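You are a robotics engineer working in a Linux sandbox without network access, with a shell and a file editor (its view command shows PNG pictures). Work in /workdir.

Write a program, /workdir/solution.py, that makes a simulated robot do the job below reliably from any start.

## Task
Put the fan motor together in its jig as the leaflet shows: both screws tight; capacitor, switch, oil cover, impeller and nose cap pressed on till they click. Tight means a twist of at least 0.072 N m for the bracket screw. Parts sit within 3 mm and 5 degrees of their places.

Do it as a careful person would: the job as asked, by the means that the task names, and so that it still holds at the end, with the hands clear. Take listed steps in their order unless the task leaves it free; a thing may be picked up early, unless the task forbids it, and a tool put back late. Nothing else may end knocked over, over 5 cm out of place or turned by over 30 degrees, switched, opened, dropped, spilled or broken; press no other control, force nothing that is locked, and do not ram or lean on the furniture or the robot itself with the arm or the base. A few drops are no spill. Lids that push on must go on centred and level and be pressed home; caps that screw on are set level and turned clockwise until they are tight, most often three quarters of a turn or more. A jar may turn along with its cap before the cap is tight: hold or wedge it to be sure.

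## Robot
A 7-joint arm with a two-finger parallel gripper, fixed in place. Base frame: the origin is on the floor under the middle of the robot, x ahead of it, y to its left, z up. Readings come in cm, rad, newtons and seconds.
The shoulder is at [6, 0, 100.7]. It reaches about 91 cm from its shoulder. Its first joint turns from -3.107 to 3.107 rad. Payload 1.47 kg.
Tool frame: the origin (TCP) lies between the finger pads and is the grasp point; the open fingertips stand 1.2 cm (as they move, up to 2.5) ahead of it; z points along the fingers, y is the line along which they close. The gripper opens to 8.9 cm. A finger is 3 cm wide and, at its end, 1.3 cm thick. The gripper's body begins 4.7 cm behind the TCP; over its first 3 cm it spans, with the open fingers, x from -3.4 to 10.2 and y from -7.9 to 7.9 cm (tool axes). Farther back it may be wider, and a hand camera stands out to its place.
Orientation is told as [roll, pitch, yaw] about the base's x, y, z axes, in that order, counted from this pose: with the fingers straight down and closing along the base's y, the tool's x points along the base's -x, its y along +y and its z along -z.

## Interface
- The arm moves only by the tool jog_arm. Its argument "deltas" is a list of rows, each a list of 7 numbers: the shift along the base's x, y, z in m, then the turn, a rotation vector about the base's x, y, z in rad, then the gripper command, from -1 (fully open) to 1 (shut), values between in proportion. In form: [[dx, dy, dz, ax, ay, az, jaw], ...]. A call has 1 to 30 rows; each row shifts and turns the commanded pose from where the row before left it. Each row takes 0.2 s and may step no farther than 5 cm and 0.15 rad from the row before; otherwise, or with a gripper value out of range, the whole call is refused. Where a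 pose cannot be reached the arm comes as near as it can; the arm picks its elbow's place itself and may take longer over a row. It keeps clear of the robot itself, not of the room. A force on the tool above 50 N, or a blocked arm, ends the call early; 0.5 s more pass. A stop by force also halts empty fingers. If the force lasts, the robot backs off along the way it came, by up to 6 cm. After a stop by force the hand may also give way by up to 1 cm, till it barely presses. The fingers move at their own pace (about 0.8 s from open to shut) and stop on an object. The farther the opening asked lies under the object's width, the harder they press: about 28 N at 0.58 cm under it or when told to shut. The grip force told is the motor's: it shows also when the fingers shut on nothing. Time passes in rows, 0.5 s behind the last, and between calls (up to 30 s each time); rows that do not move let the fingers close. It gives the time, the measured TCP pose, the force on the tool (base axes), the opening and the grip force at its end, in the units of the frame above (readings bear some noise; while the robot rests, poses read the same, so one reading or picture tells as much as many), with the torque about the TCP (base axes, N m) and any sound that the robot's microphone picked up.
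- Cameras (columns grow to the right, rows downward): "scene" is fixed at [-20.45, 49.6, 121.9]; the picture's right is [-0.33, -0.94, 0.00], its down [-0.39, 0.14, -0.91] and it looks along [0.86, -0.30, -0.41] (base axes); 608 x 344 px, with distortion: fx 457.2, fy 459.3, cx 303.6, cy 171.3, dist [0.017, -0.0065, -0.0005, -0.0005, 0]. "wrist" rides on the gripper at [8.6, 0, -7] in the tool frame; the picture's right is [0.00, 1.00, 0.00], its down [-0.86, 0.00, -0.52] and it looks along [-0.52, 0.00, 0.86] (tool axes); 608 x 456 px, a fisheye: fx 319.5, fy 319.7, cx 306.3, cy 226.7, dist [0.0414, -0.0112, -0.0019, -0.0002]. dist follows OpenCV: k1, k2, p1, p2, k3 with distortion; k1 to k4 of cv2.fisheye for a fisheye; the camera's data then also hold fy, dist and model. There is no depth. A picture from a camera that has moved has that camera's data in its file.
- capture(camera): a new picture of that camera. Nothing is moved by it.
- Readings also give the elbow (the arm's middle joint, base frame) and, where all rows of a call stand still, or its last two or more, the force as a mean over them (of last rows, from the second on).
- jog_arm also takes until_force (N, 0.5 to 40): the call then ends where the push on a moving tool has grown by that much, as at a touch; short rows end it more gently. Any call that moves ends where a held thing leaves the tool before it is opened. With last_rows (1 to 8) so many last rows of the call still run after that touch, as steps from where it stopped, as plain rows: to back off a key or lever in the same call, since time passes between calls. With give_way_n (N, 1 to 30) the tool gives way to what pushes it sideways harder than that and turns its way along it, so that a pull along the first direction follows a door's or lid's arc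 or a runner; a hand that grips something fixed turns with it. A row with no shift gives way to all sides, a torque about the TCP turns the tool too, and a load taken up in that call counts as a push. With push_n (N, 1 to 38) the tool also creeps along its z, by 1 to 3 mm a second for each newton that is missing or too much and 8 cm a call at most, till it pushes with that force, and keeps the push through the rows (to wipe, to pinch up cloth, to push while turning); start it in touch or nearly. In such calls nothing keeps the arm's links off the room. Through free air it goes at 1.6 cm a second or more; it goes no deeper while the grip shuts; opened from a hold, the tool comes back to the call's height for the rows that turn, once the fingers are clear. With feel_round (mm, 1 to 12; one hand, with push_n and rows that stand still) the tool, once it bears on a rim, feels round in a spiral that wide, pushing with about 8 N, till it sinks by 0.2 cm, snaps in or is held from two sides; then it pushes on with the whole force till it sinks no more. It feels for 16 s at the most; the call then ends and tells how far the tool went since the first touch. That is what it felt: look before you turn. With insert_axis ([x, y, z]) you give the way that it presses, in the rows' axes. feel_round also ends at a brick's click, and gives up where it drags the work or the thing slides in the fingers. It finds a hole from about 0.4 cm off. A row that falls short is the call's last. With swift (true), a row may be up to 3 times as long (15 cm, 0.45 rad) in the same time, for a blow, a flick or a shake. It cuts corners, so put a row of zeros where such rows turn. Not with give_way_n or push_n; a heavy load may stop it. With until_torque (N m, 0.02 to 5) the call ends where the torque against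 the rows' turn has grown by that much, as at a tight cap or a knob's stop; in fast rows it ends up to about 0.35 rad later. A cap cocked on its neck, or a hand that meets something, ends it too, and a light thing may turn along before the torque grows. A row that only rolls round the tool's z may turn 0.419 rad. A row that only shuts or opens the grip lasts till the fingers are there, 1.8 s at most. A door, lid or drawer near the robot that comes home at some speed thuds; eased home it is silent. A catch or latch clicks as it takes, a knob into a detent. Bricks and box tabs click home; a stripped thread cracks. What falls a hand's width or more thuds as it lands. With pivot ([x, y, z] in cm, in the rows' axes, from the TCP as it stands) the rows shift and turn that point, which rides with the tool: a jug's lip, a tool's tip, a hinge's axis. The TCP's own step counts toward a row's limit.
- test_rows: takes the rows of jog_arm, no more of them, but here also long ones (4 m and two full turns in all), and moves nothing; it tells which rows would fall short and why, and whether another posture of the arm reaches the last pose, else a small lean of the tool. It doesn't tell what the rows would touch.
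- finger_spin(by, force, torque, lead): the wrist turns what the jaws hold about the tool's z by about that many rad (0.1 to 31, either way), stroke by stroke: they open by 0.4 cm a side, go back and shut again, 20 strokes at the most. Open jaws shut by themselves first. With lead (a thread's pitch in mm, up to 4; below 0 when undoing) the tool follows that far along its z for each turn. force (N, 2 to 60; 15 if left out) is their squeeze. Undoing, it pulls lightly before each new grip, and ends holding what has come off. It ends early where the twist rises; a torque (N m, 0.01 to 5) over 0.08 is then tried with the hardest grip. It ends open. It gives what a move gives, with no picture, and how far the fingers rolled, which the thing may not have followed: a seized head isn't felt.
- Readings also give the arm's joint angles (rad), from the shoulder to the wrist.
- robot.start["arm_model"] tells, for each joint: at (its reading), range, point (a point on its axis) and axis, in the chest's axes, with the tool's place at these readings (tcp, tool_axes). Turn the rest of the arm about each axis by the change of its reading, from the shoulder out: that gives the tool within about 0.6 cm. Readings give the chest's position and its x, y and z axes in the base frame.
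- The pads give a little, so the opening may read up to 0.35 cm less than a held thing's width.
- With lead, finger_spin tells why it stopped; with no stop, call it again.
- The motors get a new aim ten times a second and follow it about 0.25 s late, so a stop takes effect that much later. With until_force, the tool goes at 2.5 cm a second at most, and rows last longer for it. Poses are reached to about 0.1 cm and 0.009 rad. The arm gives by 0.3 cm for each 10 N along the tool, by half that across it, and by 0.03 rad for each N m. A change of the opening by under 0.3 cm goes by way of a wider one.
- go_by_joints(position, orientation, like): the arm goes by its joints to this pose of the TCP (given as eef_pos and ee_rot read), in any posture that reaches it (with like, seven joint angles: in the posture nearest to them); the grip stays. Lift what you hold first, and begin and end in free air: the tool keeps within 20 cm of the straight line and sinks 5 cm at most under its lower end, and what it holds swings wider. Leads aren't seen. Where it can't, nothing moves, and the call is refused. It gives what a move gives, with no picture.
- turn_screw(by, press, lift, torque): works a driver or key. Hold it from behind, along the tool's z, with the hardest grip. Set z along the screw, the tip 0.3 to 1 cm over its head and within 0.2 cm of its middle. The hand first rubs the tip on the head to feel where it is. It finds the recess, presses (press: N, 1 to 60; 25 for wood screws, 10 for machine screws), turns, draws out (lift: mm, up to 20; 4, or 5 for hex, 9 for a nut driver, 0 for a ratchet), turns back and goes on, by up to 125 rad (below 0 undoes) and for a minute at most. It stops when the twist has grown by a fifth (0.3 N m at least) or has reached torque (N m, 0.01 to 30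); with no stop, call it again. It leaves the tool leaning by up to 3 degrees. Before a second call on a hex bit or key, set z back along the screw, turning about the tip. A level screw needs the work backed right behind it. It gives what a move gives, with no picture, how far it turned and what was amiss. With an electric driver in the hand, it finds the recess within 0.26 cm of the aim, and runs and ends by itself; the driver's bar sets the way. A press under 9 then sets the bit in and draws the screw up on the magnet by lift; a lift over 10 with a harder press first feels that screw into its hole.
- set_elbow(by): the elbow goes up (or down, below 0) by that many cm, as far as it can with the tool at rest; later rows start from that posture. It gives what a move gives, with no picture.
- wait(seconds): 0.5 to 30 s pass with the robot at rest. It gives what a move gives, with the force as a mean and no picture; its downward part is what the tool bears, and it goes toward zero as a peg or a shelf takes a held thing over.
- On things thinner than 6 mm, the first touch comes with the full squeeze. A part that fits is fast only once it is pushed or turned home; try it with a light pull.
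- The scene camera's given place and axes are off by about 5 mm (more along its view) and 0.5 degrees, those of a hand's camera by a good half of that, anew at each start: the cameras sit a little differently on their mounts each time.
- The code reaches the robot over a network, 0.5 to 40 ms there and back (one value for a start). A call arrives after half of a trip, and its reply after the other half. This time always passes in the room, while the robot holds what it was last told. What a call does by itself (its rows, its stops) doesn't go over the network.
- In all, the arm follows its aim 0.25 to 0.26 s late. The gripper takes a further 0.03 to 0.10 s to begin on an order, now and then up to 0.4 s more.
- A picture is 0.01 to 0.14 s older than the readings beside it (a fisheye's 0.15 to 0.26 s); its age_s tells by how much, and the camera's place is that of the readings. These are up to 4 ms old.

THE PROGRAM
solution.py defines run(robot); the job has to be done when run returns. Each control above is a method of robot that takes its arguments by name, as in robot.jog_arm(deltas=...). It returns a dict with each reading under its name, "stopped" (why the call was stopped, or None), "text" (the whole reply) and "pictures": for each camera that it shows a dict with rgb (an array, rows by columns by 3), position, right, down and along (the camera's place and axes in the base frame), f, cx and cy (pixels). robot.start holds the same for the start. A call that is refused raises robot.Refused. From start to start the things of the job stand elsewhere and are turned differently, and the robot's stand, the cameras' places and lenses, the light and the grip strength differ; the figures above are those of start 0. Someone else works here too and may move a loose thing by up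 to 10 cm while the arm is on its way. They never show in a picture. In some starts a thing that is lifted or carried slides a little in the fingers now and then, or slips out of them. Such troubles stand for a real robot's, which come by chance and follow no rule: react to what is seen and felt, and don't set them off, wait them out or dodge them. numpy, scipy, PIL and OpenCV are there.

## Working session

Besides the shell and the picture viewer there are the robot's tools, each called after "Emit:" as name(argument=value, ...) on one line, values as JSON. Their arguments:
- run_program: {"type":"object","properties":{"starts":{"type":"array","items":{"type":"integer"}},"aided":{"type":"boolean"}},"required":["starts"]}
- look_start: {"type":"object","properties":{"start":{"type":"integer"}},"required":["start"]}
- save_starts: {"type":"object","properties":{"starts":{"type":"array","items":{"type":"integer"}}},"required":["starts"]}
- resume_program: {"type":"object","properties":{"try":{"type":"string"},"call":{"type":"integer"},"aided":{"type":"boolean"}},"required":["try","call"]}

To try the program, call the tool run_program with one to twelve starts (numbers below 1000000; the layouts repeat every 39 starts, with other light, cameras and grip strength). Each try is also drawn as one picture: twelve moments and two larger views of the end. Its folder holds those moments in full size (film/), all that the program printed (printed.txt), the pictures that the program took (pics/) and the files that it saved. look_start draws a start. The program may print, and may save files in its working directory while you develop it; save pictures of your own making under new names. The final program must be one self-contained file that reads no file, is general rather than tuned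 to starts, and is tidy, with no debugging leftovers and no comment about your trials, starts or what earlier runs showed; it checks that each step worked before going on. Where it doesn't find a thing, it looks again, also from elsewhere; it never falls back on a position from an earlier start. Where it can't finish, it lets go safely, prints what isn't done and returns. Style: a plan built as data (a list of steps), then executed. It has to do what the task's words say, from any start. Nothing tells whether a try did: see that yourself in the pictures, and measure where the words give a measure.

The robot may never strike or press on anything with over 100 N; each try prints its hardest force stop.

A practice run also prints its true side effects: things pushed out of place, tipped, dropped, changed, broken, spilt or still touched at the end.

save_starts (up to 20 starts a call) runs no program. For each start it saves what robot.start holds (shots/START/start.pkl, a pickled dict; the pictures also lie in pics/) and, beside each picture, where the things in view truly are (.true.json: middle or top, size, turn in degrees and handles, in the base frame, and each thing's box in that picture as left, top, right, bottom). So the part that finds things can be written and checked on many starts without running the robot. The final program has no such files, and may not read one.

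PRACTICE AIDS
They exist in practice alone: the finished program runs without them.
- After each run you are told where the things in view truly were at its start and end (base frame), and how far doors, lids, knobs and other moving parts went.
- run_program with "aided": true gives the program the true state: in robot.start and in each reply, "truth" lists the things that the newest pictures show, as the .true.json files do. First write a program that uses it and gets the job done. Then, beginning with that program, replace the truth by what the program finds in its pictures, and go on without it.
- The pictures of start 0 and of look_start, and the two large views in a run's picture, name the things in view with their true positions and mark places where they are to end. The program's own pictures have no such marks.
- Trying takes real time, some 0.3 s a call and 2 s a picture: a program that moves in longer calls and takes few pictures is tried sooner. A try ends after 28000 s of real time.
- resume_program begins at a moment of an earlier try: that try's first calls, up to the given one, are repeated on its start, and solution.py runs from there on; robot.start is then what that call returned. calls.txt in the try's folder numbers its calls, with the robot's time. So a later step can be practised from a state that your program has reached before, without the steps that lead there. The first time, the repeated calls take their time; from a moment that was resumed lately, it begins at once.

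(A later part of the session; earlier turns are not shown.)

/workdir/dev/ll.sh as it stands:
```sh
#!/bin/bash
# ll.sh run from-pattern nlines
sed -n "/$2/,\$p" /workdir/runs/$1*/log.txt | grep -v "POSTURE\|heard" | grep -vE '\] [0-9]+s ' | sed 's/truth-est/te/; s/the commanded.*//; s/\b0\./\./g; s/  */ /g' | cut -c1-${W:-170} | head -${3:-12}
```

Emit:
run_program(starts=[72,73,74,75,76,77,65,67], aided=true)

```text
start 72: the program ran to its end; ended at 1636 s after 971 calls; force stops 0; side effects: none; picture: runs/051_start72/film.png
truly, at the start (base frame, cm): motor foot bracket middle [35.5, 35.6, 76.8], turned 99.0 degrees; plain bush middle [52.2, 38.7, 74.8], turned -176.0 degrees; wound stator middle [54.4, 47.1, 75.8], turned -64.0 degrees; rotor middle [51.8, 13.2, 79.3], turned 130.0 degrees; shaft spacer middle [58.0, 12.0, 74.5], turned 53.0 degrees; motor top bracket middle [44.2, 50.7, 74.6], turned 53.0 degrees; flanged bush middle [73.3, 7.8, 74.8], turned 74.0 degrees; run capacitor middle [63.7, -0.9, 74.7], turned -52.0 degrees; bracket screw middle [67.0, 10.8, 75.0], turned 12.0 degrees; speed switch middle [74.1, 35.3, 74.7], turned -44.0 degrees; oil cover middle [62.0, 8.7, 74.6], turned -91.0 degrees; fan impeller middle [62.8, 36.9, 75.1], turned -45.0 degrees; nose cap middle [67.3, 5.0, 75.0], turned -130.0 degrees; blue link bar middle [19.5, 48.4, 74.8], turned -45.0 degrees; yellow link bar middle [25.8, 52.0, 74.8], turned -45.0 degrees; protection card middle [36.3, 55.7, 76.3], turned -45.0 degrees
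truly, at the end (base frame, cm): motor foot bracket middle [52.4, 24.1, 78.0], turned -46.0 degrees; wound stator middle [52.4, 24.1, 78.3], turned 135.0 degrees; motor top bracket middle [52.4, 24.1, 80.9], turned -44.0 degrees; run capacitor middle [49.1, 20.9, 77.4], turned 134.0 degrees; bracket screw middle [49.6, 26.9, 81.0], turned -39.0 degrees; speed switch middle [55.7, 27.2, 77.3], turned 134.0 degrees; oil cover middle [52.4, 24.1, 82.2], turned -61.0 degrees; fan impeller middle [52.9, 23.5, 84.1], turned -44.0 degrees; nose cap middle [52.3, 24.1, 86.3], turned -174.0 degrees; green cross screwdriver middle [77.7, 23.6, 75.5], turned -45.0 degrees; protection card middle [36.3, 55.7, 76.3], turned -45.0 degrees; leaflet middle [75.6, 50.4, 87.3], turned -47.0 degrees; yellow link bar middle [25.8, 52.0, 74.8], turned -45.0 degrees; blade fuse middle [40.2, 59.5, 76.1], turned -45.0 degrees; blue link bar middle [19.5, 48.4, 74.8], turned -45.0 degrees
Trouble in fitting the foot bracket: the held thing left the tool; the commanded pose is now the measured one.
Trouble in fitting the switch: the switch has moved.
Trouble in fitting the plain bush: stopped in row 9: the held thing left the tool; the commanded pose is now the measured one.

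start 73: the program ran to its end; ended at 1763 s after 1053 calls; force stops 0; side effects: none; picture: runs/051_start73/film.png
truly, at the start (base frame, cm): motor foot bracket middle [28.3, 38.8, 76.8], turned 119.0 degrees; plain bush middle [50.9, 11.6, 74.8], turned -37.0 degrees; wound stator middle [37.1, 48.7, 75.8], turned -48.0 degrees; rotor middle [55.0, 29.0, 79.3], turned 179.0 degrees; shaft spacer middle [48.0, 9.2, 74.5], turned 151.0 degrees; motor top bracket middle [38.6, 56.3, 74.6], turned 136.0 degrees; flanged bush middle [49.8, 20.2, 74.8], turned 8.0 degrees; run capacitor middle [66.4, 13.5, 74.7], turned -172.0 degrees; bracket screw middle [63.5, 7.6, 75.0], turned -118.0 degrees; bracket screw middle [40.9, 25.2, 76.2], turned -143.0 degrees; speed switch middle [42.2, 14.7, 74.7], turned -129.0 degrees; oil cover middle [56.3, 9.7, 74.6], turned 83.0 degrees; fan impeller middle [51.4, 40.0, 75.1], turned -56.0 degrees; nose cap middle [46.4, 15.4, 75.0], turned -135.0 degrees; blue link bar middle [8.8, 52.0, 74.8], turned -45.0 degrees; yellow link bar middle [15.2, 55.5, 74.8], turned -45.0 degrees
truly, at the end (base frame, cm): motor foot bracket middle [41.9, 27.6, 78.0], turned -46.0 degrees; wound stator middle [41.8, 27.5, 78.3], turned 134.0 degrees; motor top bracket middle [41.8, 27.5, 80.9], turned -44.0 degrees; run capacitor middle [38.6, 24.4, 77.4], turned -46.0 degrees; bracket screw middle [39.0, 30.4, 81.0], turned -123.0 degrees; speed switch middle [45.1, 30.7, 77.3], turned 134.0 degrees; oil cover middle [41.8, 27.5, 82.2], turned 116.0 degrees; fan impeller middle [42.4, 26.9, 84.1], turned -46.0 degrees; nose cap middle [41.8, 27.5, 86.3], turned -60.0 degrees; green cross screwdriver middle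 [68.8, 30.3, 75.5], turned -44.0 degrees; protection card middle [25.7, 59.2, 76.3], turned -45.0 degrees; leaflet middle [64.9, 52.8, 87.3], turned -45.0 degrees; yellow link bar middle [15.2, 55.5, 74.8], turned -45.0 degrees; blade fuse middle [29.6, 63.1, 76.1], turned -45.0 degrees; blue link bar middle [8.8, 52.0, 74.8], turned -45.0 degrees
Trouble in fitting the capacitor: the capacitor has moved.

start 74: the program ran to its end; ended at 1619 s after 990 calls; force stops 0; side effects: none; picture: runs/051_start74/film.png
truly, at the start (base frame, cm): motor foot bracket middle [22.8, 41.3, 76.8], turned -65.0 degrees; plain bush middle [41.6, 38.3, 74.8], turned -159.0 degrees; wound stator middle [33.9, 49.3, 75.8], turned 116.0 degrees; rotor middle [47.4, 15.7, 79.3], turned -27.0 degrees; shaft spacer middle [51.1, 34.5, 74.5], turned 84.0 degrees; motor top bracket middle [41.8, 55.7, 74.6], turned -64.0 degrees; flanged bush middle [45.6, 23.6, 74.8], turned 97.0 degrees; run capacitor middle [52.9, 10.0, 74.7], turned -76.0 degrees; bracket screw middle [39.7, 36.8, 76.2], turned -154.0 degrees; bracket screw middle [40.3, 30.7, 76.2], turned -122.0 degrees; speed switch middle [51.9, 17.1, 74.7], turned -154.0 degrees; oil cover middle [41.5, 18.1, 74.6], turned -121.0 degrees; fan impeller middle [48.7, 44.0, 75.1], turned -45.0 degrees; nose cap middle [28.3, 29.4, 75.0], turned 18.0 degrees; protection card middle [22.2, 62.7, 76.3], turned -45.0 degrees; yellow link bar middle [11.7, 59.0, 74.8], turned -45.0 degrees
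truly, at the end (base frame, cm): motor foot bracket middle [38.3, 31.2, 78.0], turned -45.0 degrees; wound stator middle [38.3, 31.2, 78.3], turned -45.0 degrees; shaft spacer middle [38.3, 31.1, 80.1], turned 156.0 degrees; motor top bracket middle [38.3, 31.2, 80.9], turned 136.0 degrees; run capacitor middle [35.1, 27.9, 77.4], turned -45.0 degrees; bracket screw middle [35.4, 34.0, 81.0], turned -161.0 degrees; speed switch middle [41.5, 34.4, 77.3], turned 135.0 degrees; oil cover middle [38.3, 31.2, 82.2], turned -107.0 degrees; fan impeller middle [38.9, 30.6, 84.1], turned -45.0 degrees; nose cap middle [38.3, 31.2, 86.3], turned -132.0 degrees; green cross screwdriver middle [62.6, 32.2, 75.5], turned -45.0 degrees; protection card middle [22.2, 62.7, 76.3], turned -45.0 degrees; leaflet middle [63.1, 55.5, 87.3], turned -45.0 degrees; yellow link bar middle [11.7, 59.0, 74.8], turned -45.0 degrees; blade fuse middle [26.0, 66.6, 76.1], turned -45.0 degrees; blue link bar middle [5.3, 55.5, 74.8], turned -45.0 degrees

start 75: the program did not end by itself; ended at 888 s after 436 calls; force stops 0; side effects: none; picture: runs/051_start75/film.png
truly, at the start (base frame, cm): motor foot bracket middle [24.7, 41.7, 76.8], turned -29.0 degrees; plain bush middle [72.8, 18.6, 74.8], turned -54.0 degrees; wound stator middle [36.3, 47.6, 75.8], turned -33.0 degrees; rotor middle [31.8, 33.0, 79.3], turned 22.0 degrees; shaft spacer middle [53.4, 7.1, 74.5], turned 117.0 degrees; motor top bracket middle [43.3, 53.3, 74.6], turned -31.0 degrees; flanged bush middle [48.3, 15.5, 74.8], turned 13.0 degrees; run capacitor middle [50.0, 23.0, 74.7], turned -116.0 degrees; bracket screw middle [42.0, 20.6, 76.2], turned -37.0 degrees; speed switch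 middle [53.2, 28.0, 74.7], turned 134.0 degrees; oil cover middle [59.4, 9.6, 74.6], turned 155.0 degrees; fan impeller middle [51.2, 40.1, 75.1], turned 150.0 degrees; nose cap middle [44.3, 12.4, 75.0], turned 30.0 degrees; green cross screwdriver middle [69.5, 29.7, 75.5], turned -49.0 degrees; leaflet middle [66.4, 52.2, 87.3], turned -45.0 degrees
truly, at the end (base frame, cm): motor foot bracket middle [41.8, 27.7, 78.0], turned -45.0 degrees; plain bush middle [41.8, 27.6, 76.4], turned 125.0 degrees; wound stator middle [35.1, 39.7, 76.7], turned -91.0 degrees; rotor middle [31.8, 33.0, 79.3], turned 22.0 degrees; shaft spacer middle [53.4, 7.1, 74.5], turned 117.0 degrees; motor top bracket middle [43.3, 53.3, 74.6], turned -31.0 degrees; flanged bush middle [48.3, 15.5, 74.8], turned 13.0 degrees; run capacitor middle [38.6, 24.4, 77.4], turned -45.0 degrees; bracket screw middle [64.1, 14.1, 75.0], turned -112.0 degrees; bracket screw middle [42.0, 20.6, 76.2], turned -37.0 degrees; speed switch middle [45.0, 30.9, 77.3], turned 135.0 degrees; oil cover middle [59.4, 9.6, 74.6], turned 155.0 degrees; fan impeller middle [51.2, 40.1, 75.1], turned 150.0 degrees; nose cap middle [44.3, 12.4, 75.0], turned 30.0 degrees; protection card middle [25.7, 59.2, 76.3], turned -45.0 degrees; blade fuse middle [29.6, 63.1, 76.1], turned -45.0 degrees
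Trouble in fitting the switch: the held thing left the tool; the commanded pose is now the measured one.
Trouble in fitting the switch: the fingers did not close on the switch.
Trouble in fitting the stator: the held thing left the tool; the commanded pose is now the measured one.
Trouble in fitting the stator: the fingers met something beside the stator.
Trouble in fitting the stator: the fingers met something beside the stator.

start 76: the program ran to its end; ended at 1500 s after 891 calls; force stops 0; side effects: none; picture: runs/051_start76/film.png
truly, at the start (base frame, cm): motor foot bracket middle [33.5, 45.4, 76.8], turned -52.0 degrees; plain bush middle [64.1, 13.6, 74.8], turned -180.0 degrees; wound stator middle [44.7, 50.9, 75.8], turned -46.0 degrees; rotor middle [58.5, 33.3, 79.3], turned -158.0 degrees; shaft spacer middle [63.6, 39.1, 74.5], turned -117.0 degrees; motor top bracket middle [38.0, 59.7, 74.6], turned -136.0 degrees; flanged bush middle [38.5, 36.9, 74.8], turned 14.0 degrees; run capacitor middle [65.8, 26.9, 75.3], turned -45.0 degrees; bracket screw middle [68.8, 34.7, 75.0], turned -61.0 degrees; bracket screw middle [51.3, 26.3, 75.0], turned 107.0 degrees; speed switch middle [60.6, 19.8, 74.7], turned 43.0 degrees; oil cover middle [58.3, 22.7, 74.6], turned 52.0 degrees; fan impeller middle [59.3, 47.5, 75.1], turned -45.0 degrees; nose cap middle [49.0, 24.0, 75.0], turned -45.0 degrees; green cross screwdriver middle [73.2, 35.7, 75.5], turned -45.0 degrees
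truly, at the end (base frame, cm): motor foot bracket middle [48.9, 34.7, 78.0], turned -46.0 degrees; wound stator middle [48.9, 34.5, 78.3], turned 134.0 degrees; motor top bracket middle [48.8, 34.5, 80.9], turned 134.0 degrees; run capacitor middle [45.6, 31.4, 77.4], turned -46.0 degrees; bracket screw middle [46.1, 37.5, 81.0], turned 167.0 degrees; speed switch middle [52.2, 37.8, 77.3], turned -46.0 degrees; oil cover middle [48.8, 34.5, 82.2], turned 111.0 degrees; fan impeller middle [49.4, 33.9, 84.1], turned -46.0 degrees; nose cap middle [48.8, 34.5, 86.3], turned 90.0 degrees; green cross screwdriver middle [73.2, 35.7, 75.5], turned -45.0 degrees; protection card middle [32.8, 66.3, 76.3], turned -45.0 degrees; leaflet middle [73.5, 59.3, 87.3], turned -45.0 degrees; yellow link bar middle [22.3, 62.6, 74.8], turned -45.0 degrees; blade fuse middle [36.6, 70.1, 76.1], turned -45.0 degrees; blue link bar middle [15.9, 59.0, 74.8], turned -45.0 degrees

start 77: the program ran to its end; ended at 1754 s after 1030 calls; force stops 0; side effects: none; picture: runs/051_start77/film.png
truly, at the start (base frame, cm): motor foot bracket middle [58.7, 13.4, 76.8], turned 172.0 degrees; plain bush middle [52.8, 4.1, 74.8], turned 180.0 degrees; wound stator middle [69.8, 15.1, 75.8], turned -99.0 degrees; rotor middle [50.4, -31.3, 79.3], turned 27.0 degrees; shaft spacer middle [55.8, -22.9, 74.5], turned -43.0 degrees; motor top bracket middle [77.3, 14.9, 74.6], turned -87.0 degrees; flanged bush middle [59.3, -15.3, 74.8], turned -106.0 degrees; run capacitor middle [51.6, -18.1, 74.7], turned 173.0 degrees; bracket screw middle [56.6, -5.7, 76.2], turned -62.0 degrees; bracket screw middle [55.8, -11.6, 76.2], turned -170.0 degrees; speed switch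 middle [60.3, -33.0, 74.7], turned 114.0 degrees; oil cover middle [49.8, -25.2, 74.6], turned -2.0 degrees; fan impeller middle [74.8, -1.3, 75.1], turned -80.0 degrees; nose cap middle [56.3, -28.0, 75.0], turned 11.0 degrees; blue link bar middle [53.0, 35.5, 74.8], turned -90.0 degrees; yellow link bar middle [60.0, 33.5, 74.8], turned -90.0 degrees
truly, at the end (base frame, cm): motor foot bracket middle [59.2, -5.0, 78.0], turned -90.0 degrees; wound stator middle [59.1, -5.0, 78.3], turned 90.0 degrees; shaft spacer middle [59.1, -4.9, 80.1], turned 14.0 degrees; motor top bracket middle [59.1, -5.0, 80.9], turned 90.0 degrees; run capacitor middle [54.6, -5.0, 77.4], turned 90.0 degrees; bracket screw middle [59.1, -1.0, 81.0], turned 111.0 degrees; speed switch middle [63.7, -5.1, 77.3], turned 90.0 degrees; oil cover middle [59.2, -5.0, 82.2], turned 29.0 degrees; fan impeller middle [59.1, -5.8, 84.1], turned -90.0 degrees; nose cap middle [59.1, -5.0, 86.3], turned 40.0 degrees; green cross screwdriver middle [79.1, -22.9, 75.5], turned -91.0 degrees; protection card middle [70.0, 28.7, 76.3], turned -90.0 degrees; leaflet middle [94.0, -3.8, 87.3], turned -88.0 degrees; yellow link bar middle [60.0, 33.5, 74.8], turned -90.0 degrees; blade fuse middle [75.5, 28.7, 76.1], turned -90.0 degrees; blue link bar middle [53.0, 35.5, 74.8], turned -90.0 degrees

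start 65: the program ran to its end; ended at 1573 s after 932 calls; force stops 0; side effects: none; picture: runs/051_start65/film.png
truly, at the start (base frame, cm): motor foot bracket middle [33.8, 46.9, 76.8], turned 169.0 degrees; plain bush middle [40.0, 30.1, 74.8], turned -106.0 degrees; wound stator middle [48.4, 50.2, 75.8], turned -37.0 degrees; rotor middle [65.4, 11.9, 79.3], turned -113.0 degrees; shaft spacer middle [57.2, 19.1, 74.5], turned 167.0 degrees; motor top bracket middle [50.1, 60.3, 74.6], turned 147.0 degrees; flanged bush middle [60.9, 14.8, 74.8], turned 83.0 degrees; run capacitor middle [75.8, 17.0, 74.7], turned 43.0 degrees; bracket screw middle [49.4, 40.2, 75.0], turned 109.0 degrees; speed switch middle [73.7, 13.7, 74.7], turned -32.0 degrees; oil cover middle [81.1, 20.0, 74.6], turned 134.0 degrees; fan impeller middle [62.9, 43.7, 75.1], turned -45.0 degrees; nose cap middle [62.7, 20.1, 75.0], turned 173.0 degrees
truly, at the end (base frame, cm): motor foot bracket middle [52.5, 31.1, 78.0], turned -46.0 degrees; wound stator middle [52.4, 31.1, 78.3], turned -46.0 degrees; motor top bracket middle [52.4, 31.0, 80.9], turned 135.0 degrees; run capacitor middle [49.1, 28.0, 77.4], turned 134.0 degrees; bracket screw middle [49.6, 33.9, 81.0], turned 9.0 degrees; speed switch middle [55.7, 34.2, 77.3], turned -46.0 degrees; oil cover middle [52.4, 31.0, 82.2], turned 29.0 degrees; fan impeller middle [53.0, 30.5, 84.1], turned -46.0 degrees; nose cap middle [52.4, 31.0, 86.3], turned -172.0 degrees; green cross screwdriver middle [79.0, 33.1, 75.5], turned -45.0 degrees; protection card middle [36.3, 62.7, 76.3], turned -45.0 degrees; leaflet middle [77.0, 55.8, 87.3], turned -45.0 degrees; yellow link bar middle [25.8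, 59.0, 74.8], turned -45.0 degrees; blade fuse middle [40.2, 66.6, 76.1], turned -45.0 degrees; blue link bar middle [19.5, 55.5, 74.8], turned -45.0 degrees

start 67: the program ran to its end; ended at 1919 s after 1278 calls; force stops 0; side effects: none; picture: runs/051_start67/film.png
truly, at the start (base frame, cm): motor foot bracket middle [51.7, 17.6, 76.8], turned 174.0 degrees; plain bush middle [53.9, -26.9, 74.8], turned 25.0 degrees; wound stator middle [64.0, 12.9, 75.8], turned -104.0 degrees; rotor middle [48.8, -25.6, 79.3], turned 149.0 degrees; shaft spacer middle [49.4, -30.2, 74.5], turned 147.0 degrees; motor top bracket middle [71.7, 10.7, 74.6], turned -83.0 degrees; flanged bush middle [50.4, -16.8, 74.8], turned 107.0 degrees; run capacitor middle [68.0, -14.4, 74.7], turned 104.0 degrees; bracket screw middle [52.7, -30.9, 75.0], turned -7.0 degrees; speed switch middle [52.1, 7.6, 74.7], turned 91.0 degrees; oil cover middle [62.1, -32.2, 74.6], turned -80.0 degrees; fan impeller middle [70.2, -4.5, 75.1], turned -87.0 degrees; nose cap middle [46.2, -7.5, 75.0], turned -58.0 degrees
truly, at the end (base frame, cm): motor foot bracket middle [54.1, -5.1, 78.0], turned -91.0 degrees; wound stator middle [54.0, -5.1, 78.3], turned 89.0 degrees; motor top bracket middle [54.0, -5.1, 80.9], turned 88.0 degrees; run capacitor middle [49.5, -4.9, 77.4], turned 89.0 degrees; bracket screw middle [54.1, -1.1, 81.0], turned -157.0 degrees; speed switch middle [58.6, -5.2, 77.3], turned 89.0 degrees; oil cover middle [54.0, -5.1, 82.2], turned -156.0 degrees; fan impeller middle [54.0, -5.9, 84.1], turned -91.0 degrees; nose cap middle [54.0, -5.1, 86.3], turned 119.0 degrees; green cross screwdriver middle [74.4, -22.5, 75.5], turned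 -92.0 degrees; protection card middle [65.0, 28.7, 76.3], turned -90.0 degrees; leaflet middle [88.8, -7.1, 87.3], turned -88.0 degrees; yellow link bar middle [55.0, 33.5, 74.8], turned -90.0 degrees; blade fuse middle [70.5, 28.7, 76.1], turned -90.0 degrees; blue link bar middle [48.0, 35.5, 74.8], turned -90.0 degrees
Trouble in fitting the foot bracket: the foot bracket does not go in.
Trouble in fitting the plain bush: the held thing left the tool; the commanded pose is now the measured one.
Trouble in fitting the plain bush: the plain bush is not in its place.
Trouble in fitting the stator: stopped in row 1: the held thing left the tool; the commanded pose is now the measured one.
```

```bash
cd /workdir; dev/ll.sh 051_start67 "Done: finding" 12; dev/ll.sh 051_start67 "Done: fitting the capa" 34; dev/ll.sh 051_start65 "Done: fitting the foot" 12; grep -h run_down runs/051_*/log.txt | sed 's/\[[-0-9,]*\]//g; s/(z[^F]*F/(F/g' | cut -c1-200
```

```text
 [53] ## Done: finding the parts.
 [59] examine foot bracket v18 True .45 [-22.61 -2.23 1.02] tilt .0 te [-.06 -.02 .01] tilt 0
 [59] pick foot bracket cost .8 w 1.18 tilts [0, 0] gaps .6 .0 .6 to [ . -. 1.2] q7 [ 2. -.]
 [68] gripped v20 look .76 fit .77 n 271 tilt .0 te [ .04 -.12 -. ] tilt 0
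 [71] hold v21 w 1.19 True steady .85 slid .85 swung .41 moved [. . .] [-. -. -.] tilt .1 te [-.01 -.08 .03] tilt 0
 [75] hold v22 w 1.19 True steady .27 slid .40 swung .42 moved [-.05 . .36] [-. . .5] tilt .2 te [ .02 .03 -.27] tilt 2
 [198] lower 29 touches [ .01 -.09 .73] F[0 0 0] | [-.01 .04 .43] F[ 0 0 -2] | [-.02 . .49] F[-1 0 -2] | [. .23 .83] F[0 0 0] | [ . -.05 .81] F[-1 0 -2] | [.21 .03 .85] F
 [198] ## Trouble in fitting the foot bracket: the foot bracket does not go in.
 [199] SETASIDE foot bracket
 [203] hold v23 w 1.19 True steady .34 slid .37 swung .43 moved [ . -. .] [ . -. -.] tilt .2 te [-.08 -.05 -.35] tilt 1
 [214] examine foot bracket v25 True .41 [-21.03 -7.53 1.02] tilt .0 te [.04 .06 .01] tilt 0
 [214] pick foot bracket cost .8 w 1.18 tilts [-8, -8] gaps .6 .0 .6 to [ . -. 1.2] q7 [-. -.]
 [420] ## Done: fitting the capacitor.
 [428] examine plain bush v61 True .73 [21.95 -.08 .8 ] tilt .0 te [-.02 .03 . ] tilt 0
 [428] pick plain bush cost 1.0 w 1.74 tilts [0, 0] gaps .6 .0 .6 to [. .09 1.6 ] q7 [-.3 .7]
 [438] gripped v63 look .74 fit .69 n 116 tilt .5 te [-.02 -.02 -. ] tilt 0
 [441] hold v64 w 1.75 True steady .82 slid .82 swung .83 moved [. . .] [-. . -.] tilt .5 te [ .01 -.01 .02] tilt 0
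 [442] STOP go_by_joints the held thing left the tool; 
 [442] ## Trouble in fitting the plain bush: the held thing left the tool; 
 [458] inspect v68 plain bush False score .00 [ .22 -.08 .81] tilt .1 te [ .79 -18.27 -2.41] tilt 0 foot [-.07 .09]
 [458] ## Trouble in fitting the plain bush: the plain bush is not in its place.
 [467] examine plain bush v70 False .01 [.15 .01 3.21] tilt .1 te [ .79 -18.27 -2.41] tilt 0
 [483] examine plain bush v75 True .53 [18.39 .83 .8 ] tilt .0 te [-.03 -.03 . ] tilt 0
 [483] pick plain bush cost 1.5 w 1.74 tilts [-8, -8] gaps .6 .0 .6 to [-.07 .09 1.6 ] q7 [-.4 1.3]
 [493] gripped v77 look .79 fit .64 n 117 tilt .0 te [-.04 .05 -.05] tilt 0
 [496] hold v78 w 1.81 True steady .81 slid .83 swung .84 moved [ . -. .] [ . -. .] tilt .0 te [-.05 .05 -.14] tilt 1
 [501] hold v79 w 1.76 True steady .75 slid .55 swung .72 moved [ . -. .] [ . -. .] tilt .1 te [-.04 -.01 -.06] tilt 1
 [509] lower 2 touches [ .07 -.07 .79] F[ 0 -1 1] | [.03 .02 .06] F[-1 0 0] -> .06
 [518] inspect v81 plain bush True score .50 [-.05 .03 . ] tilt .0 te [-.04 .02 . ] tilt 0 foot [-.02 .11]
 [518] ## Done: fitting the plain bush.
 [524] examine stator v83 True .33 [-17.81 10.01 1.77] tilt .0 te [-. .07 .02] tilt 0
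 [524] pick stator cost 1.2 w 5.58 tilts [0, 0] gaps .6 .0 .6 to [-.02 .11 2.55] q7 [-1.1 1.5]
 [533] gripped v85 look .67 fit .65 n 163 tilt .0 te [-.05 .07 .02] tilt 0
 [536] hold v86 w 5.60 True steady .89 slid .89 swung .39 moved [. . .] [. . .] tilt .0 te [ .02 .03 -.03] tilt 0
 [541] hold v87 w 5.60 True steady .74 slid .73 swung .41 moved [-. -. .] [. . .] tilt .1 te [ .05 -.07 .06] tilt 0
 [570] STOP jog_arm stopped in row 1: the held thing left the tool; 
 [570] lower 6 touches [-.08 .12 1.5 ] F[ 0 0 -4] | [ .01 -.01 .94] F[-1 0 -3] | [-.06 .09 .96] F[ 0 0 -2] | [ .02 -.07 .95] F[ 0 0 -4] | [.04 .07 .96] F[ 0 0 -3] | [-.04
 [570] ## Trouble in fitting the stator: stopped in row 1: the held thing left the tool; 
 [580] inspect v89 stator True score .21 [ .02 -.05 . ] tilt .0 te [ .02 .05 -.03] tilt 0 foot [.14 .14]
 [580] ## Done: fitting the stator.
 [586] examine rotor v91 True .44 [20.68 -5.21 3.83] tilt .0 te [.01 .06 . ] tilt 0
 [586] pick rotor cost .7 w .98 tilts [0, 0] gaps .6 .0 .6 to [.09 .18 1.65] q7 [-. -.1]
 [597] gripped v93 look .73 fit .60 n 49 tilt .0 te [-.06 -.03 . ] tilt 0
 [600] hold v94 w .98 True steady .70 slid .70 swung .58 moved [-. -. .] [. . .] tilt .0 te [-.04 .01 .04] tilt 0
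 [604] hold v95 w .98 True steady .72 slid .73 swung .61 moved [ . -. .] [-. -. .] tilt .2 te [-. .05 -.04] tilt 0
 [610] lower 1 touches [ .04 -.08 .01] F[0 0 0] -> .01
 [79] ## Done: fitting the foot bracket.
 [86] examine switch v23 True .46 [27.42 2.9 .75] tilt 90.0 te [-.01 .02 -.05] tilt 90
 [92] examine capacitor v25 True .41 [26.87 6.57 .71] tilt 90.0 te [ .02 .02 -.01] tilt 90
 [92] pick capacitor cost 5.0 w 3.36 tilts [-23, -23] gaps .3 1.5 .6 to [-13. .48 .71] q7 [-1.7 . ]
 [102] gripped v27 look .67 fit .55 n 61 tilt 90.0 te [ .09 -.29 -.09] tilt 90
 [105] hold v28 w 3.45 True steady .72 slid .72 swung .72 moved [ . -. -.] [. . .] tilt 90.0 te [ .16 -.24 -.11] tilt 90
 [110] hold v29 w 3.45 True steady .47 slid .41 swung .63 moved [. . .] [ . -. .] tilt 90.0 te [-.23 -.16 -.11] tilt 90
 [121] examine switch v31 True .43 [27.41 2.9 .75] tilt 90.0 te [-. .02 -.05] tilt 90
 [121] pick switch cost 3.3 w 3.17 tilts [-15, -15] gaps .6 .0 .6 to [-15.52 -6.54 .75] q7 [-2.2 2.4]
 [132] gripped v33 look .71 fit .67 n 145 tilt 90.0 te [-.02 -.04 .05] tilt 90
 [135] hold v34 w 3.14 True steady .72 slid .72 swung .72 moved [-. . -.] [-. . -.] tilt 90.0 te [ .03 .01 -. ] tilt 90
 [140] hold v35 w 3.14 True steady .71 slid .73 swung .69 moved [. . .] [-. . -.] tilt 90.1 te [ .01 -.06 -.03] tilt 90
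   run_down True L0.01 -(F28) L-0.02 -(F28) L-0.01 *23(F28) H0.36 L-0.01 *26(F28) H0.37
   run_down True L-0.02 *41(F26) H0.64 L-0.01 -(F28) L0.01 *28(F28) H0.34 L0.01 *33(F27) H0.35
   run_down True L-0.02 *65(F27) H0.62 L-0.02 -(F27) L-0.02 *0(F28) H0.39 L-0.01 *22(F27) H0.38
   run_down True L-0.00 -(F28) L-0.00 -(F27) L-0.00 *4(F28) H0.39 L-0.00 *10(F27) H0.35
   run_down True L-0.02 -(F27) L-0.01 -(F27) L-0.03 *8(F28) H0.40 L-0.01 *19(F27) H0.38
   run_down True L-0.00 *28(F28) H0.62 L-0.02 -(F28) L-0.00 *26(F27) H0.36 L-0.02 *27(F27) H0.39
   run_down True L-0.01 -(F26) L-0.00 -(F27) L-0.00 -(F19) L-0.00 -(F26) L0.01 *17(F26) H0.35 L-0.01 -(F27) L-0.00 -(F26) L-0.00 *25(F26) H0.35
   run_down True L-0.00 *69(F27) H0.59 L-0.03 *72(F26) H0.46 L-0.01 -(F27) L-0.00 *41(F27) H0.35
   run_down True L0.01 -(F27) L0.01 -(F27) L-0.00 *10(F27) H0.35 L-0.02 *17(F27) H0.39
   run_down True L-0.01 *43(F28) H0.61 L-0.02 *43(F27) H0.43 L-0.02 -(F27) L-0.02 *3(F27) H0.37
   run_down True L-0.01 *64(F28) H0.60 L-0.00 -(F28) L-0.01 -(F27) L-0.04 *9(F28) H0.40 L-0.01 *0(F28) H0.36
   run_down True L-0.01 *88(F28) H0.62 L-0.00 -(F27) L-0.01 *27(F27) H0.38 L-0.03 *37(F27) H0.39
   run_down True L-0.02 *54(F27) H0.63 L0.01 -(F28) L0.01 -(F27) L-0.02 *7(F27) H0.39 L-0.00 *65(F28) H0.36
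   run_down True L-0.02 *78(F27) H0.63 L-0.02 -(F27) L-0.02 *29(F28) H0.37 L-0.01 *5(F27) H0.38
```

```bash
cd /workdir && wc -l src/*.py && cat dev/build.sh && cat dev/tail.py
```

```text
   262 src/10_geometry.py
   128 src/20_kit.py
   207 src/30_arm.py
    60 src/35_relief.py
   149 src/40_view.py
   150 src/50_fit.py
   246 src/55_find.py
   275 src/60_grips.py
   263 src/70_cell.py
   581 src/80_work.py
    33 src/90_plan.py
  2354 total
#!/bin/bash
cd /workdir; if [ "$1" = final ]; then cat src/*.py > solution.py; else cat src/*.py dev/tail.py > solution.py; fi; python -c "import solution" && wc -l solution.py


# ======== dev logging (not part of the final program)
import pickle as _pk, time as _tm, traceback as _tb, os as _os
np.set_printoptions(suppress=True,precision=2,linewidth=200)
_TN={'foot bracket':'motor foot bracket','stator':'wound stator','spacer':'shaft spacer','top bracket':'motor top bracket','first screw':'bracket screw','second screw':'bracket screw','impeller':'fan impeller','capacitor':'run capacitor','switch':'speed switch','screwdriver':'green cross screwdriver'}
_G={'n':0,'calls':0,'truth':[],'cell':None,'t0':_tm.time()}
_print=print
def _L(*a): _print('  [%d]'%_G['calls'],*a,flush=True,file=open('log.txt','a'))
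def print(*a,**k):
    _L('##',*a)
    if not str(a[0]).startswith('Done'): _print(*a,**k)
def _wrapm(cls,name,after=None,before=None):
    f=getattr(cls,name)
    def g(self,*a,**k):
        if before: before(self,*a,**k)
        r=f(self,*a,**k)
        if after: after(self,r,*a,**k)
        return r
    setattr(cls,name,g)
def _loc(p): return apply(inverse(_G['cell'].bench),p).round(2)
def _err(th,P=None):
    P=th.pose if P is None else P; sk=th.kind.shape.skin(.1); c=apply(P,(sk.min(0)+sk.max(0))/2); T=[t for t in _G['truth'] if t['name']==_TN.get(th.name,th.name)]
    own='tilt %.1f'%(np.arccos(P[2,2].clip(-1,1))/DEG)
    if not T: return own
    t=min(T,key=lambda t:norm(t['centre']-c)); return own+' truth-est %s tilt %s'%((np.array(t['centre'])-c).round(2),t['tilt'])
class _Rb:
    def __init__(s,r): s.r=r; s.start=r.start; s.Refused=r.Refused
    def __getattr__(s,n):
        def f(**k):
            if _G['calls']>2200 or _tm.time()-_G['t0']>3300: raise RuntimeError('dev cap')
            try: x=getattr(s.r,n)(**k); _G['calls']+=1
            except s.r.Refused as e: _L('REFUSED',n,e,_G['cell'].arm.joints.round(2),_G['cell'].arm.tool[:3,3],{a:np.round(b,2) for a,b in k.items() if a!='deltas'}); raise
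            if n=='capture': _G['truth']=x.get('truth',[])
            else:
                h=[l for l in x['text'].splitlines() if l.startswith('heard')]
                if h: _L(h)
                if x['stopped'] and 'asked' not in x['stopped']: _L('STOP',n,x['stopped'])
            return x
        return f
def _snap(tag):
    c=_G['cell']; _pk.dump(dict(mount=c.mount,green=c.green,bench=c.bench,leaflet=c.room.leaflet,things={n:t.pose for n,t in c.things.items()},fitted=[t.name for t in c.fitted],calls=_G['calls'],start={k:v for k,v in _G['start'].items() if k!='pictures'}),open(f'state_{tag}.pkl','wb'))
_pic=Arm.picture
def _picture(self,camera='wrist'):
    p=_pic(self,camera); _G['n']+=1; c=_G['cell']
    q=self.chain.solve(self.tool[None])[0][0]
    if np.abs(q-self.joints).max()>.3 and _G['n']>1: _L('POSTURE v%d'%_G['n'],self.joints.round(1),q.round(1))
    ok,buf=cv2.imencode('.png',p['rgb'])
    _pk.dump(dict(picture={**p,'rgb':buf},tool=self.tool,opening=self.opening,truth=_G['truth'],calls=_G['calls'],things={n:t.pose for n,t in c.things.items()},held=c.held and c.held.name,hold=c.hold,fitted=[t.name for t in c.fitted]),open('v%03d.pkl'%_G['n'],'wb')); return p
Arm.picture=_picture
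_wrapm(Cell,'__init__',lambda s,r,*a: _G.update(cell=s))
_wrapm(Cell,'take_stock',lambda s,r,*a:(_L('stock',[n for n in LOOSE if n not in s.things],np.round(s.room.leaflet,2),'%.0fs'%(_tm.time()-_G['t0'])),_snap('stock')))
_settle=settle
def settle(*a,**k):
    r=_settle(*a,**k); _G['best']=max(_G.get('best',0),r); return r
_wrapm(Cell,'examine',lambda s,r,t:_L('examine',t.name,'v%d'%_G['n'],r,'%.2f'%_G['best'],_loc(s.things.get(t.name,t).middle),_err(s.things.get(t.name,t))),lambda s,t:_G.update(best=0))
_wrapm(Cell,'gone',lambda s,r,t,v: r and _L('GONE',t.name,'v%d'%_G['n']))
def _tl(T): return round(float(np.copysign(np.arccos(-T[2,2].clip(-1,1)),T[2,0])/DEG))
_wrapm(Hands,'pick',None,lambda s,t,tr:_L('pick',t.name,'cost %.1f w %.2f'%(tr.cost,tr.grips.width),'tilts',[_tl(p@tr.grip) for p in tr.poses],'gaps',tr.fits[0].gap,tr.fits[0].aside,tr.fits[1].gap,'to',_loc(tr.poses[1][:3,3]),'q7',s.arm.chain.solve(np.array(tr.poses)@tr.grip)[0][:,6].round(1)))
_fit=fit
def fit(*a,**k):
    r=_fit(*a,**k); _G.setdefault('shares',[]).append(r); return r
def _hold(s,r,*a):
    c=s.cell; d=c.hold@inverse(_G['hold']); T=s.arm.tool; m=c.held.kind.middle
    _L('hold v%d w %.2f'%(_G['n'],s.arm.opening),r,'steady %.2f slid %.2f swung %.2f'%(_G['shares'][0],max(_G['shares'][1:-8]),max(_G['shares'][-8:])),'moved',(apply(c.hold,m)-apply(_G['hold'],m)).round(2),(turn_between(np.eye(4),d)/DEG).round(1),_err(c.held,T@c.hold))
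_wrapm(Hands,'check_hold',_hold,lambda s,*a:(_G.update(hold=s.cell.hold,shares=[])))
_traced=traced
def traced(t,v,o):
    r=_traced(t,v,o); _L('gripped v%d'%_G['n'],'look %.2f fit %.2f n %d'%(*_G['shares'][-2:],len(r[0]) if r else 0),_err(t)); return r
_jog=Arm.jog
def _jog2(s,goal,*a,**k):
    r=_jog(s,goal,*a,**k)
    if 'end' in _G and k.get('until_force') and r:
        P=s.tool@s.cell_.hold if s.cell_.held else s.tool; _G['touch'].append('%s F%s'%(((P[:3,3]-_G['end'][:3,3])).round(2),np.round(s.reply['wrist_force']).astype(int)))
    return r
Arm.jog=_jog2
_lower=Hands.lower
def _lower2(s,path,step):
    _G.update(end=path[-1],touch=[]); s.arm.cell_=s.cell
    try: r=_lower(s,path,step); return r
    finally: t=_G['touch']; _G.pop('end'); _L('lower',len(t),'touches',' | '.join(t if len(t)<7 else t[:3]+t[-3:]),'-> %.2f'%s.height_over(path[-1]))
Hands.lower=_lower2
_wrapm(Hands,'screw_in',lambda s,r,t:_L('run_down',r,' '.join(_G.pop('tq',[]))))
_wrapm(Hands,'feel',lambda s,r,g,o:_G.setdefault('tq',[]).append('%s%.2f'%(('L',r) if o>1 else ('H',r+.55))))
_wrapm(Hands,'push',lambda s,r,f,d:_L('push',f,'%.2f -> sank %.2f'%(d,r)))
_wrapm(Hands,'set_aside',None,lambda s:_L('SETASIDE',s.cell.held.name))
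_wrapm(Hands,'press',lambda s,r,*a:_L('push pressed'))
def _yaws(): return [int(t['yaw']) for t in _G['cell'].arm.robot.capture(camera='wrist').get('truth',[]) if t['name']=='bracket screw'] if _G['truth'] else ''
_follow=Arm.follow
def _follow2(s,tools,**k):
    a=s.tool; r=_follow(s,tools,**k)
    if k.get('until_torque'): _G.setdefault('tq',[]).append('%s(z%.2f w%.2f F%d)%s'%('*%d'%(norm(turn_between(a,s.tool))/DEG) if r else '-',s.tool[2,3]-tools[-1][2,3],s.opening,s.reply['finger_force'],str(_yaws()).replace(' ','')))
    return r
Arm.follow=_follow2
_wrapm(Hands,'twirl',lambda s,r,t,st,a:_L('twirl %.1f'%(a/DEG),_G.pop('tq',[])))
_wrapm(Assembly,'align',lambda s,r,st:_L('align v%d'%_G['n'],r,'%.2f'%max(_G['shares'][-20:]),'yaw %.1f'%(wrap(heading(s.cell.things[st.part].pose)-heading(s.cell.bench),120*DEG)/DEG),[wrap(t['yaw']*DEG-heading(s.cell.bench),120*DEG)/DEG for t in _G['truth'] if t['name']=='fan impeller']))
_cm=colour_match
def colour_match(*a):
    r=_cm(*a); _G.setdefault('cm',[]).append(r*_G.get('shares',[0])[-1]); return r
_insp=Assembly.inspect
def _insp2(s,st,*a):
    _G['cm']=[]; r=False
    try: _insp(s,st,*a); r=True
    finally: _G['cm'] and _L('inspect v%d'%_G['n'],st.part,r,'score %.2f'%max(_G['cm']),(inverse(s.seat(st))@s.cell.things[st.part].pose)[:3,3].round(2),_err(s.cell.things[st.part]),'foot',_loc(s.cell.things['foot bracket'].pose[:3,3])[:2])
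Assembly.inspect=_insp2
_run=run
def run(robot):
    _G['start']=robot.start
    cfg=eval(open('/workdir/tmp/resume.txt').read()) if _os.path.exists('/workdir/tmp/resume.txt') else None
    if cfg and robot.start['time']>1:
        S=_pk.load(open(cfg,'rb')); robot.start.update({k:S['start'][k] for k in ('arm_model',)}); _G['calls']=S['calls']
        def learn(c):
            c.mount,c.green=S['mount'],S['green']; c.room=Relief.of_room(S['bench'],c.arm.chain.shoulder,S['leaflet']); K={**LOOSE,**{n:k for n,(k,_) in FIXTURES.items()}}
            c.things={n:Thing(n,K[n],p) for n,p in S['things'].items()}; c.fitted=[c.things[n] for n in S['fitted']]; c.arm.grip(c.arm.opening)
        Cell.learn_bench=learn; Cell.take_stock=lambda c,v:None; PLAN[1:]=PLAN[1+max([0]+[i for i,s in enumerate(PLAN) if isinstance(s,Fitting) and s.part in S['fitted']]):]
    try: _run(_Rb(robot))
    except Exception as e: type(e).__name__=="_End" or print(_tb.format_exc(limit=-5))
```

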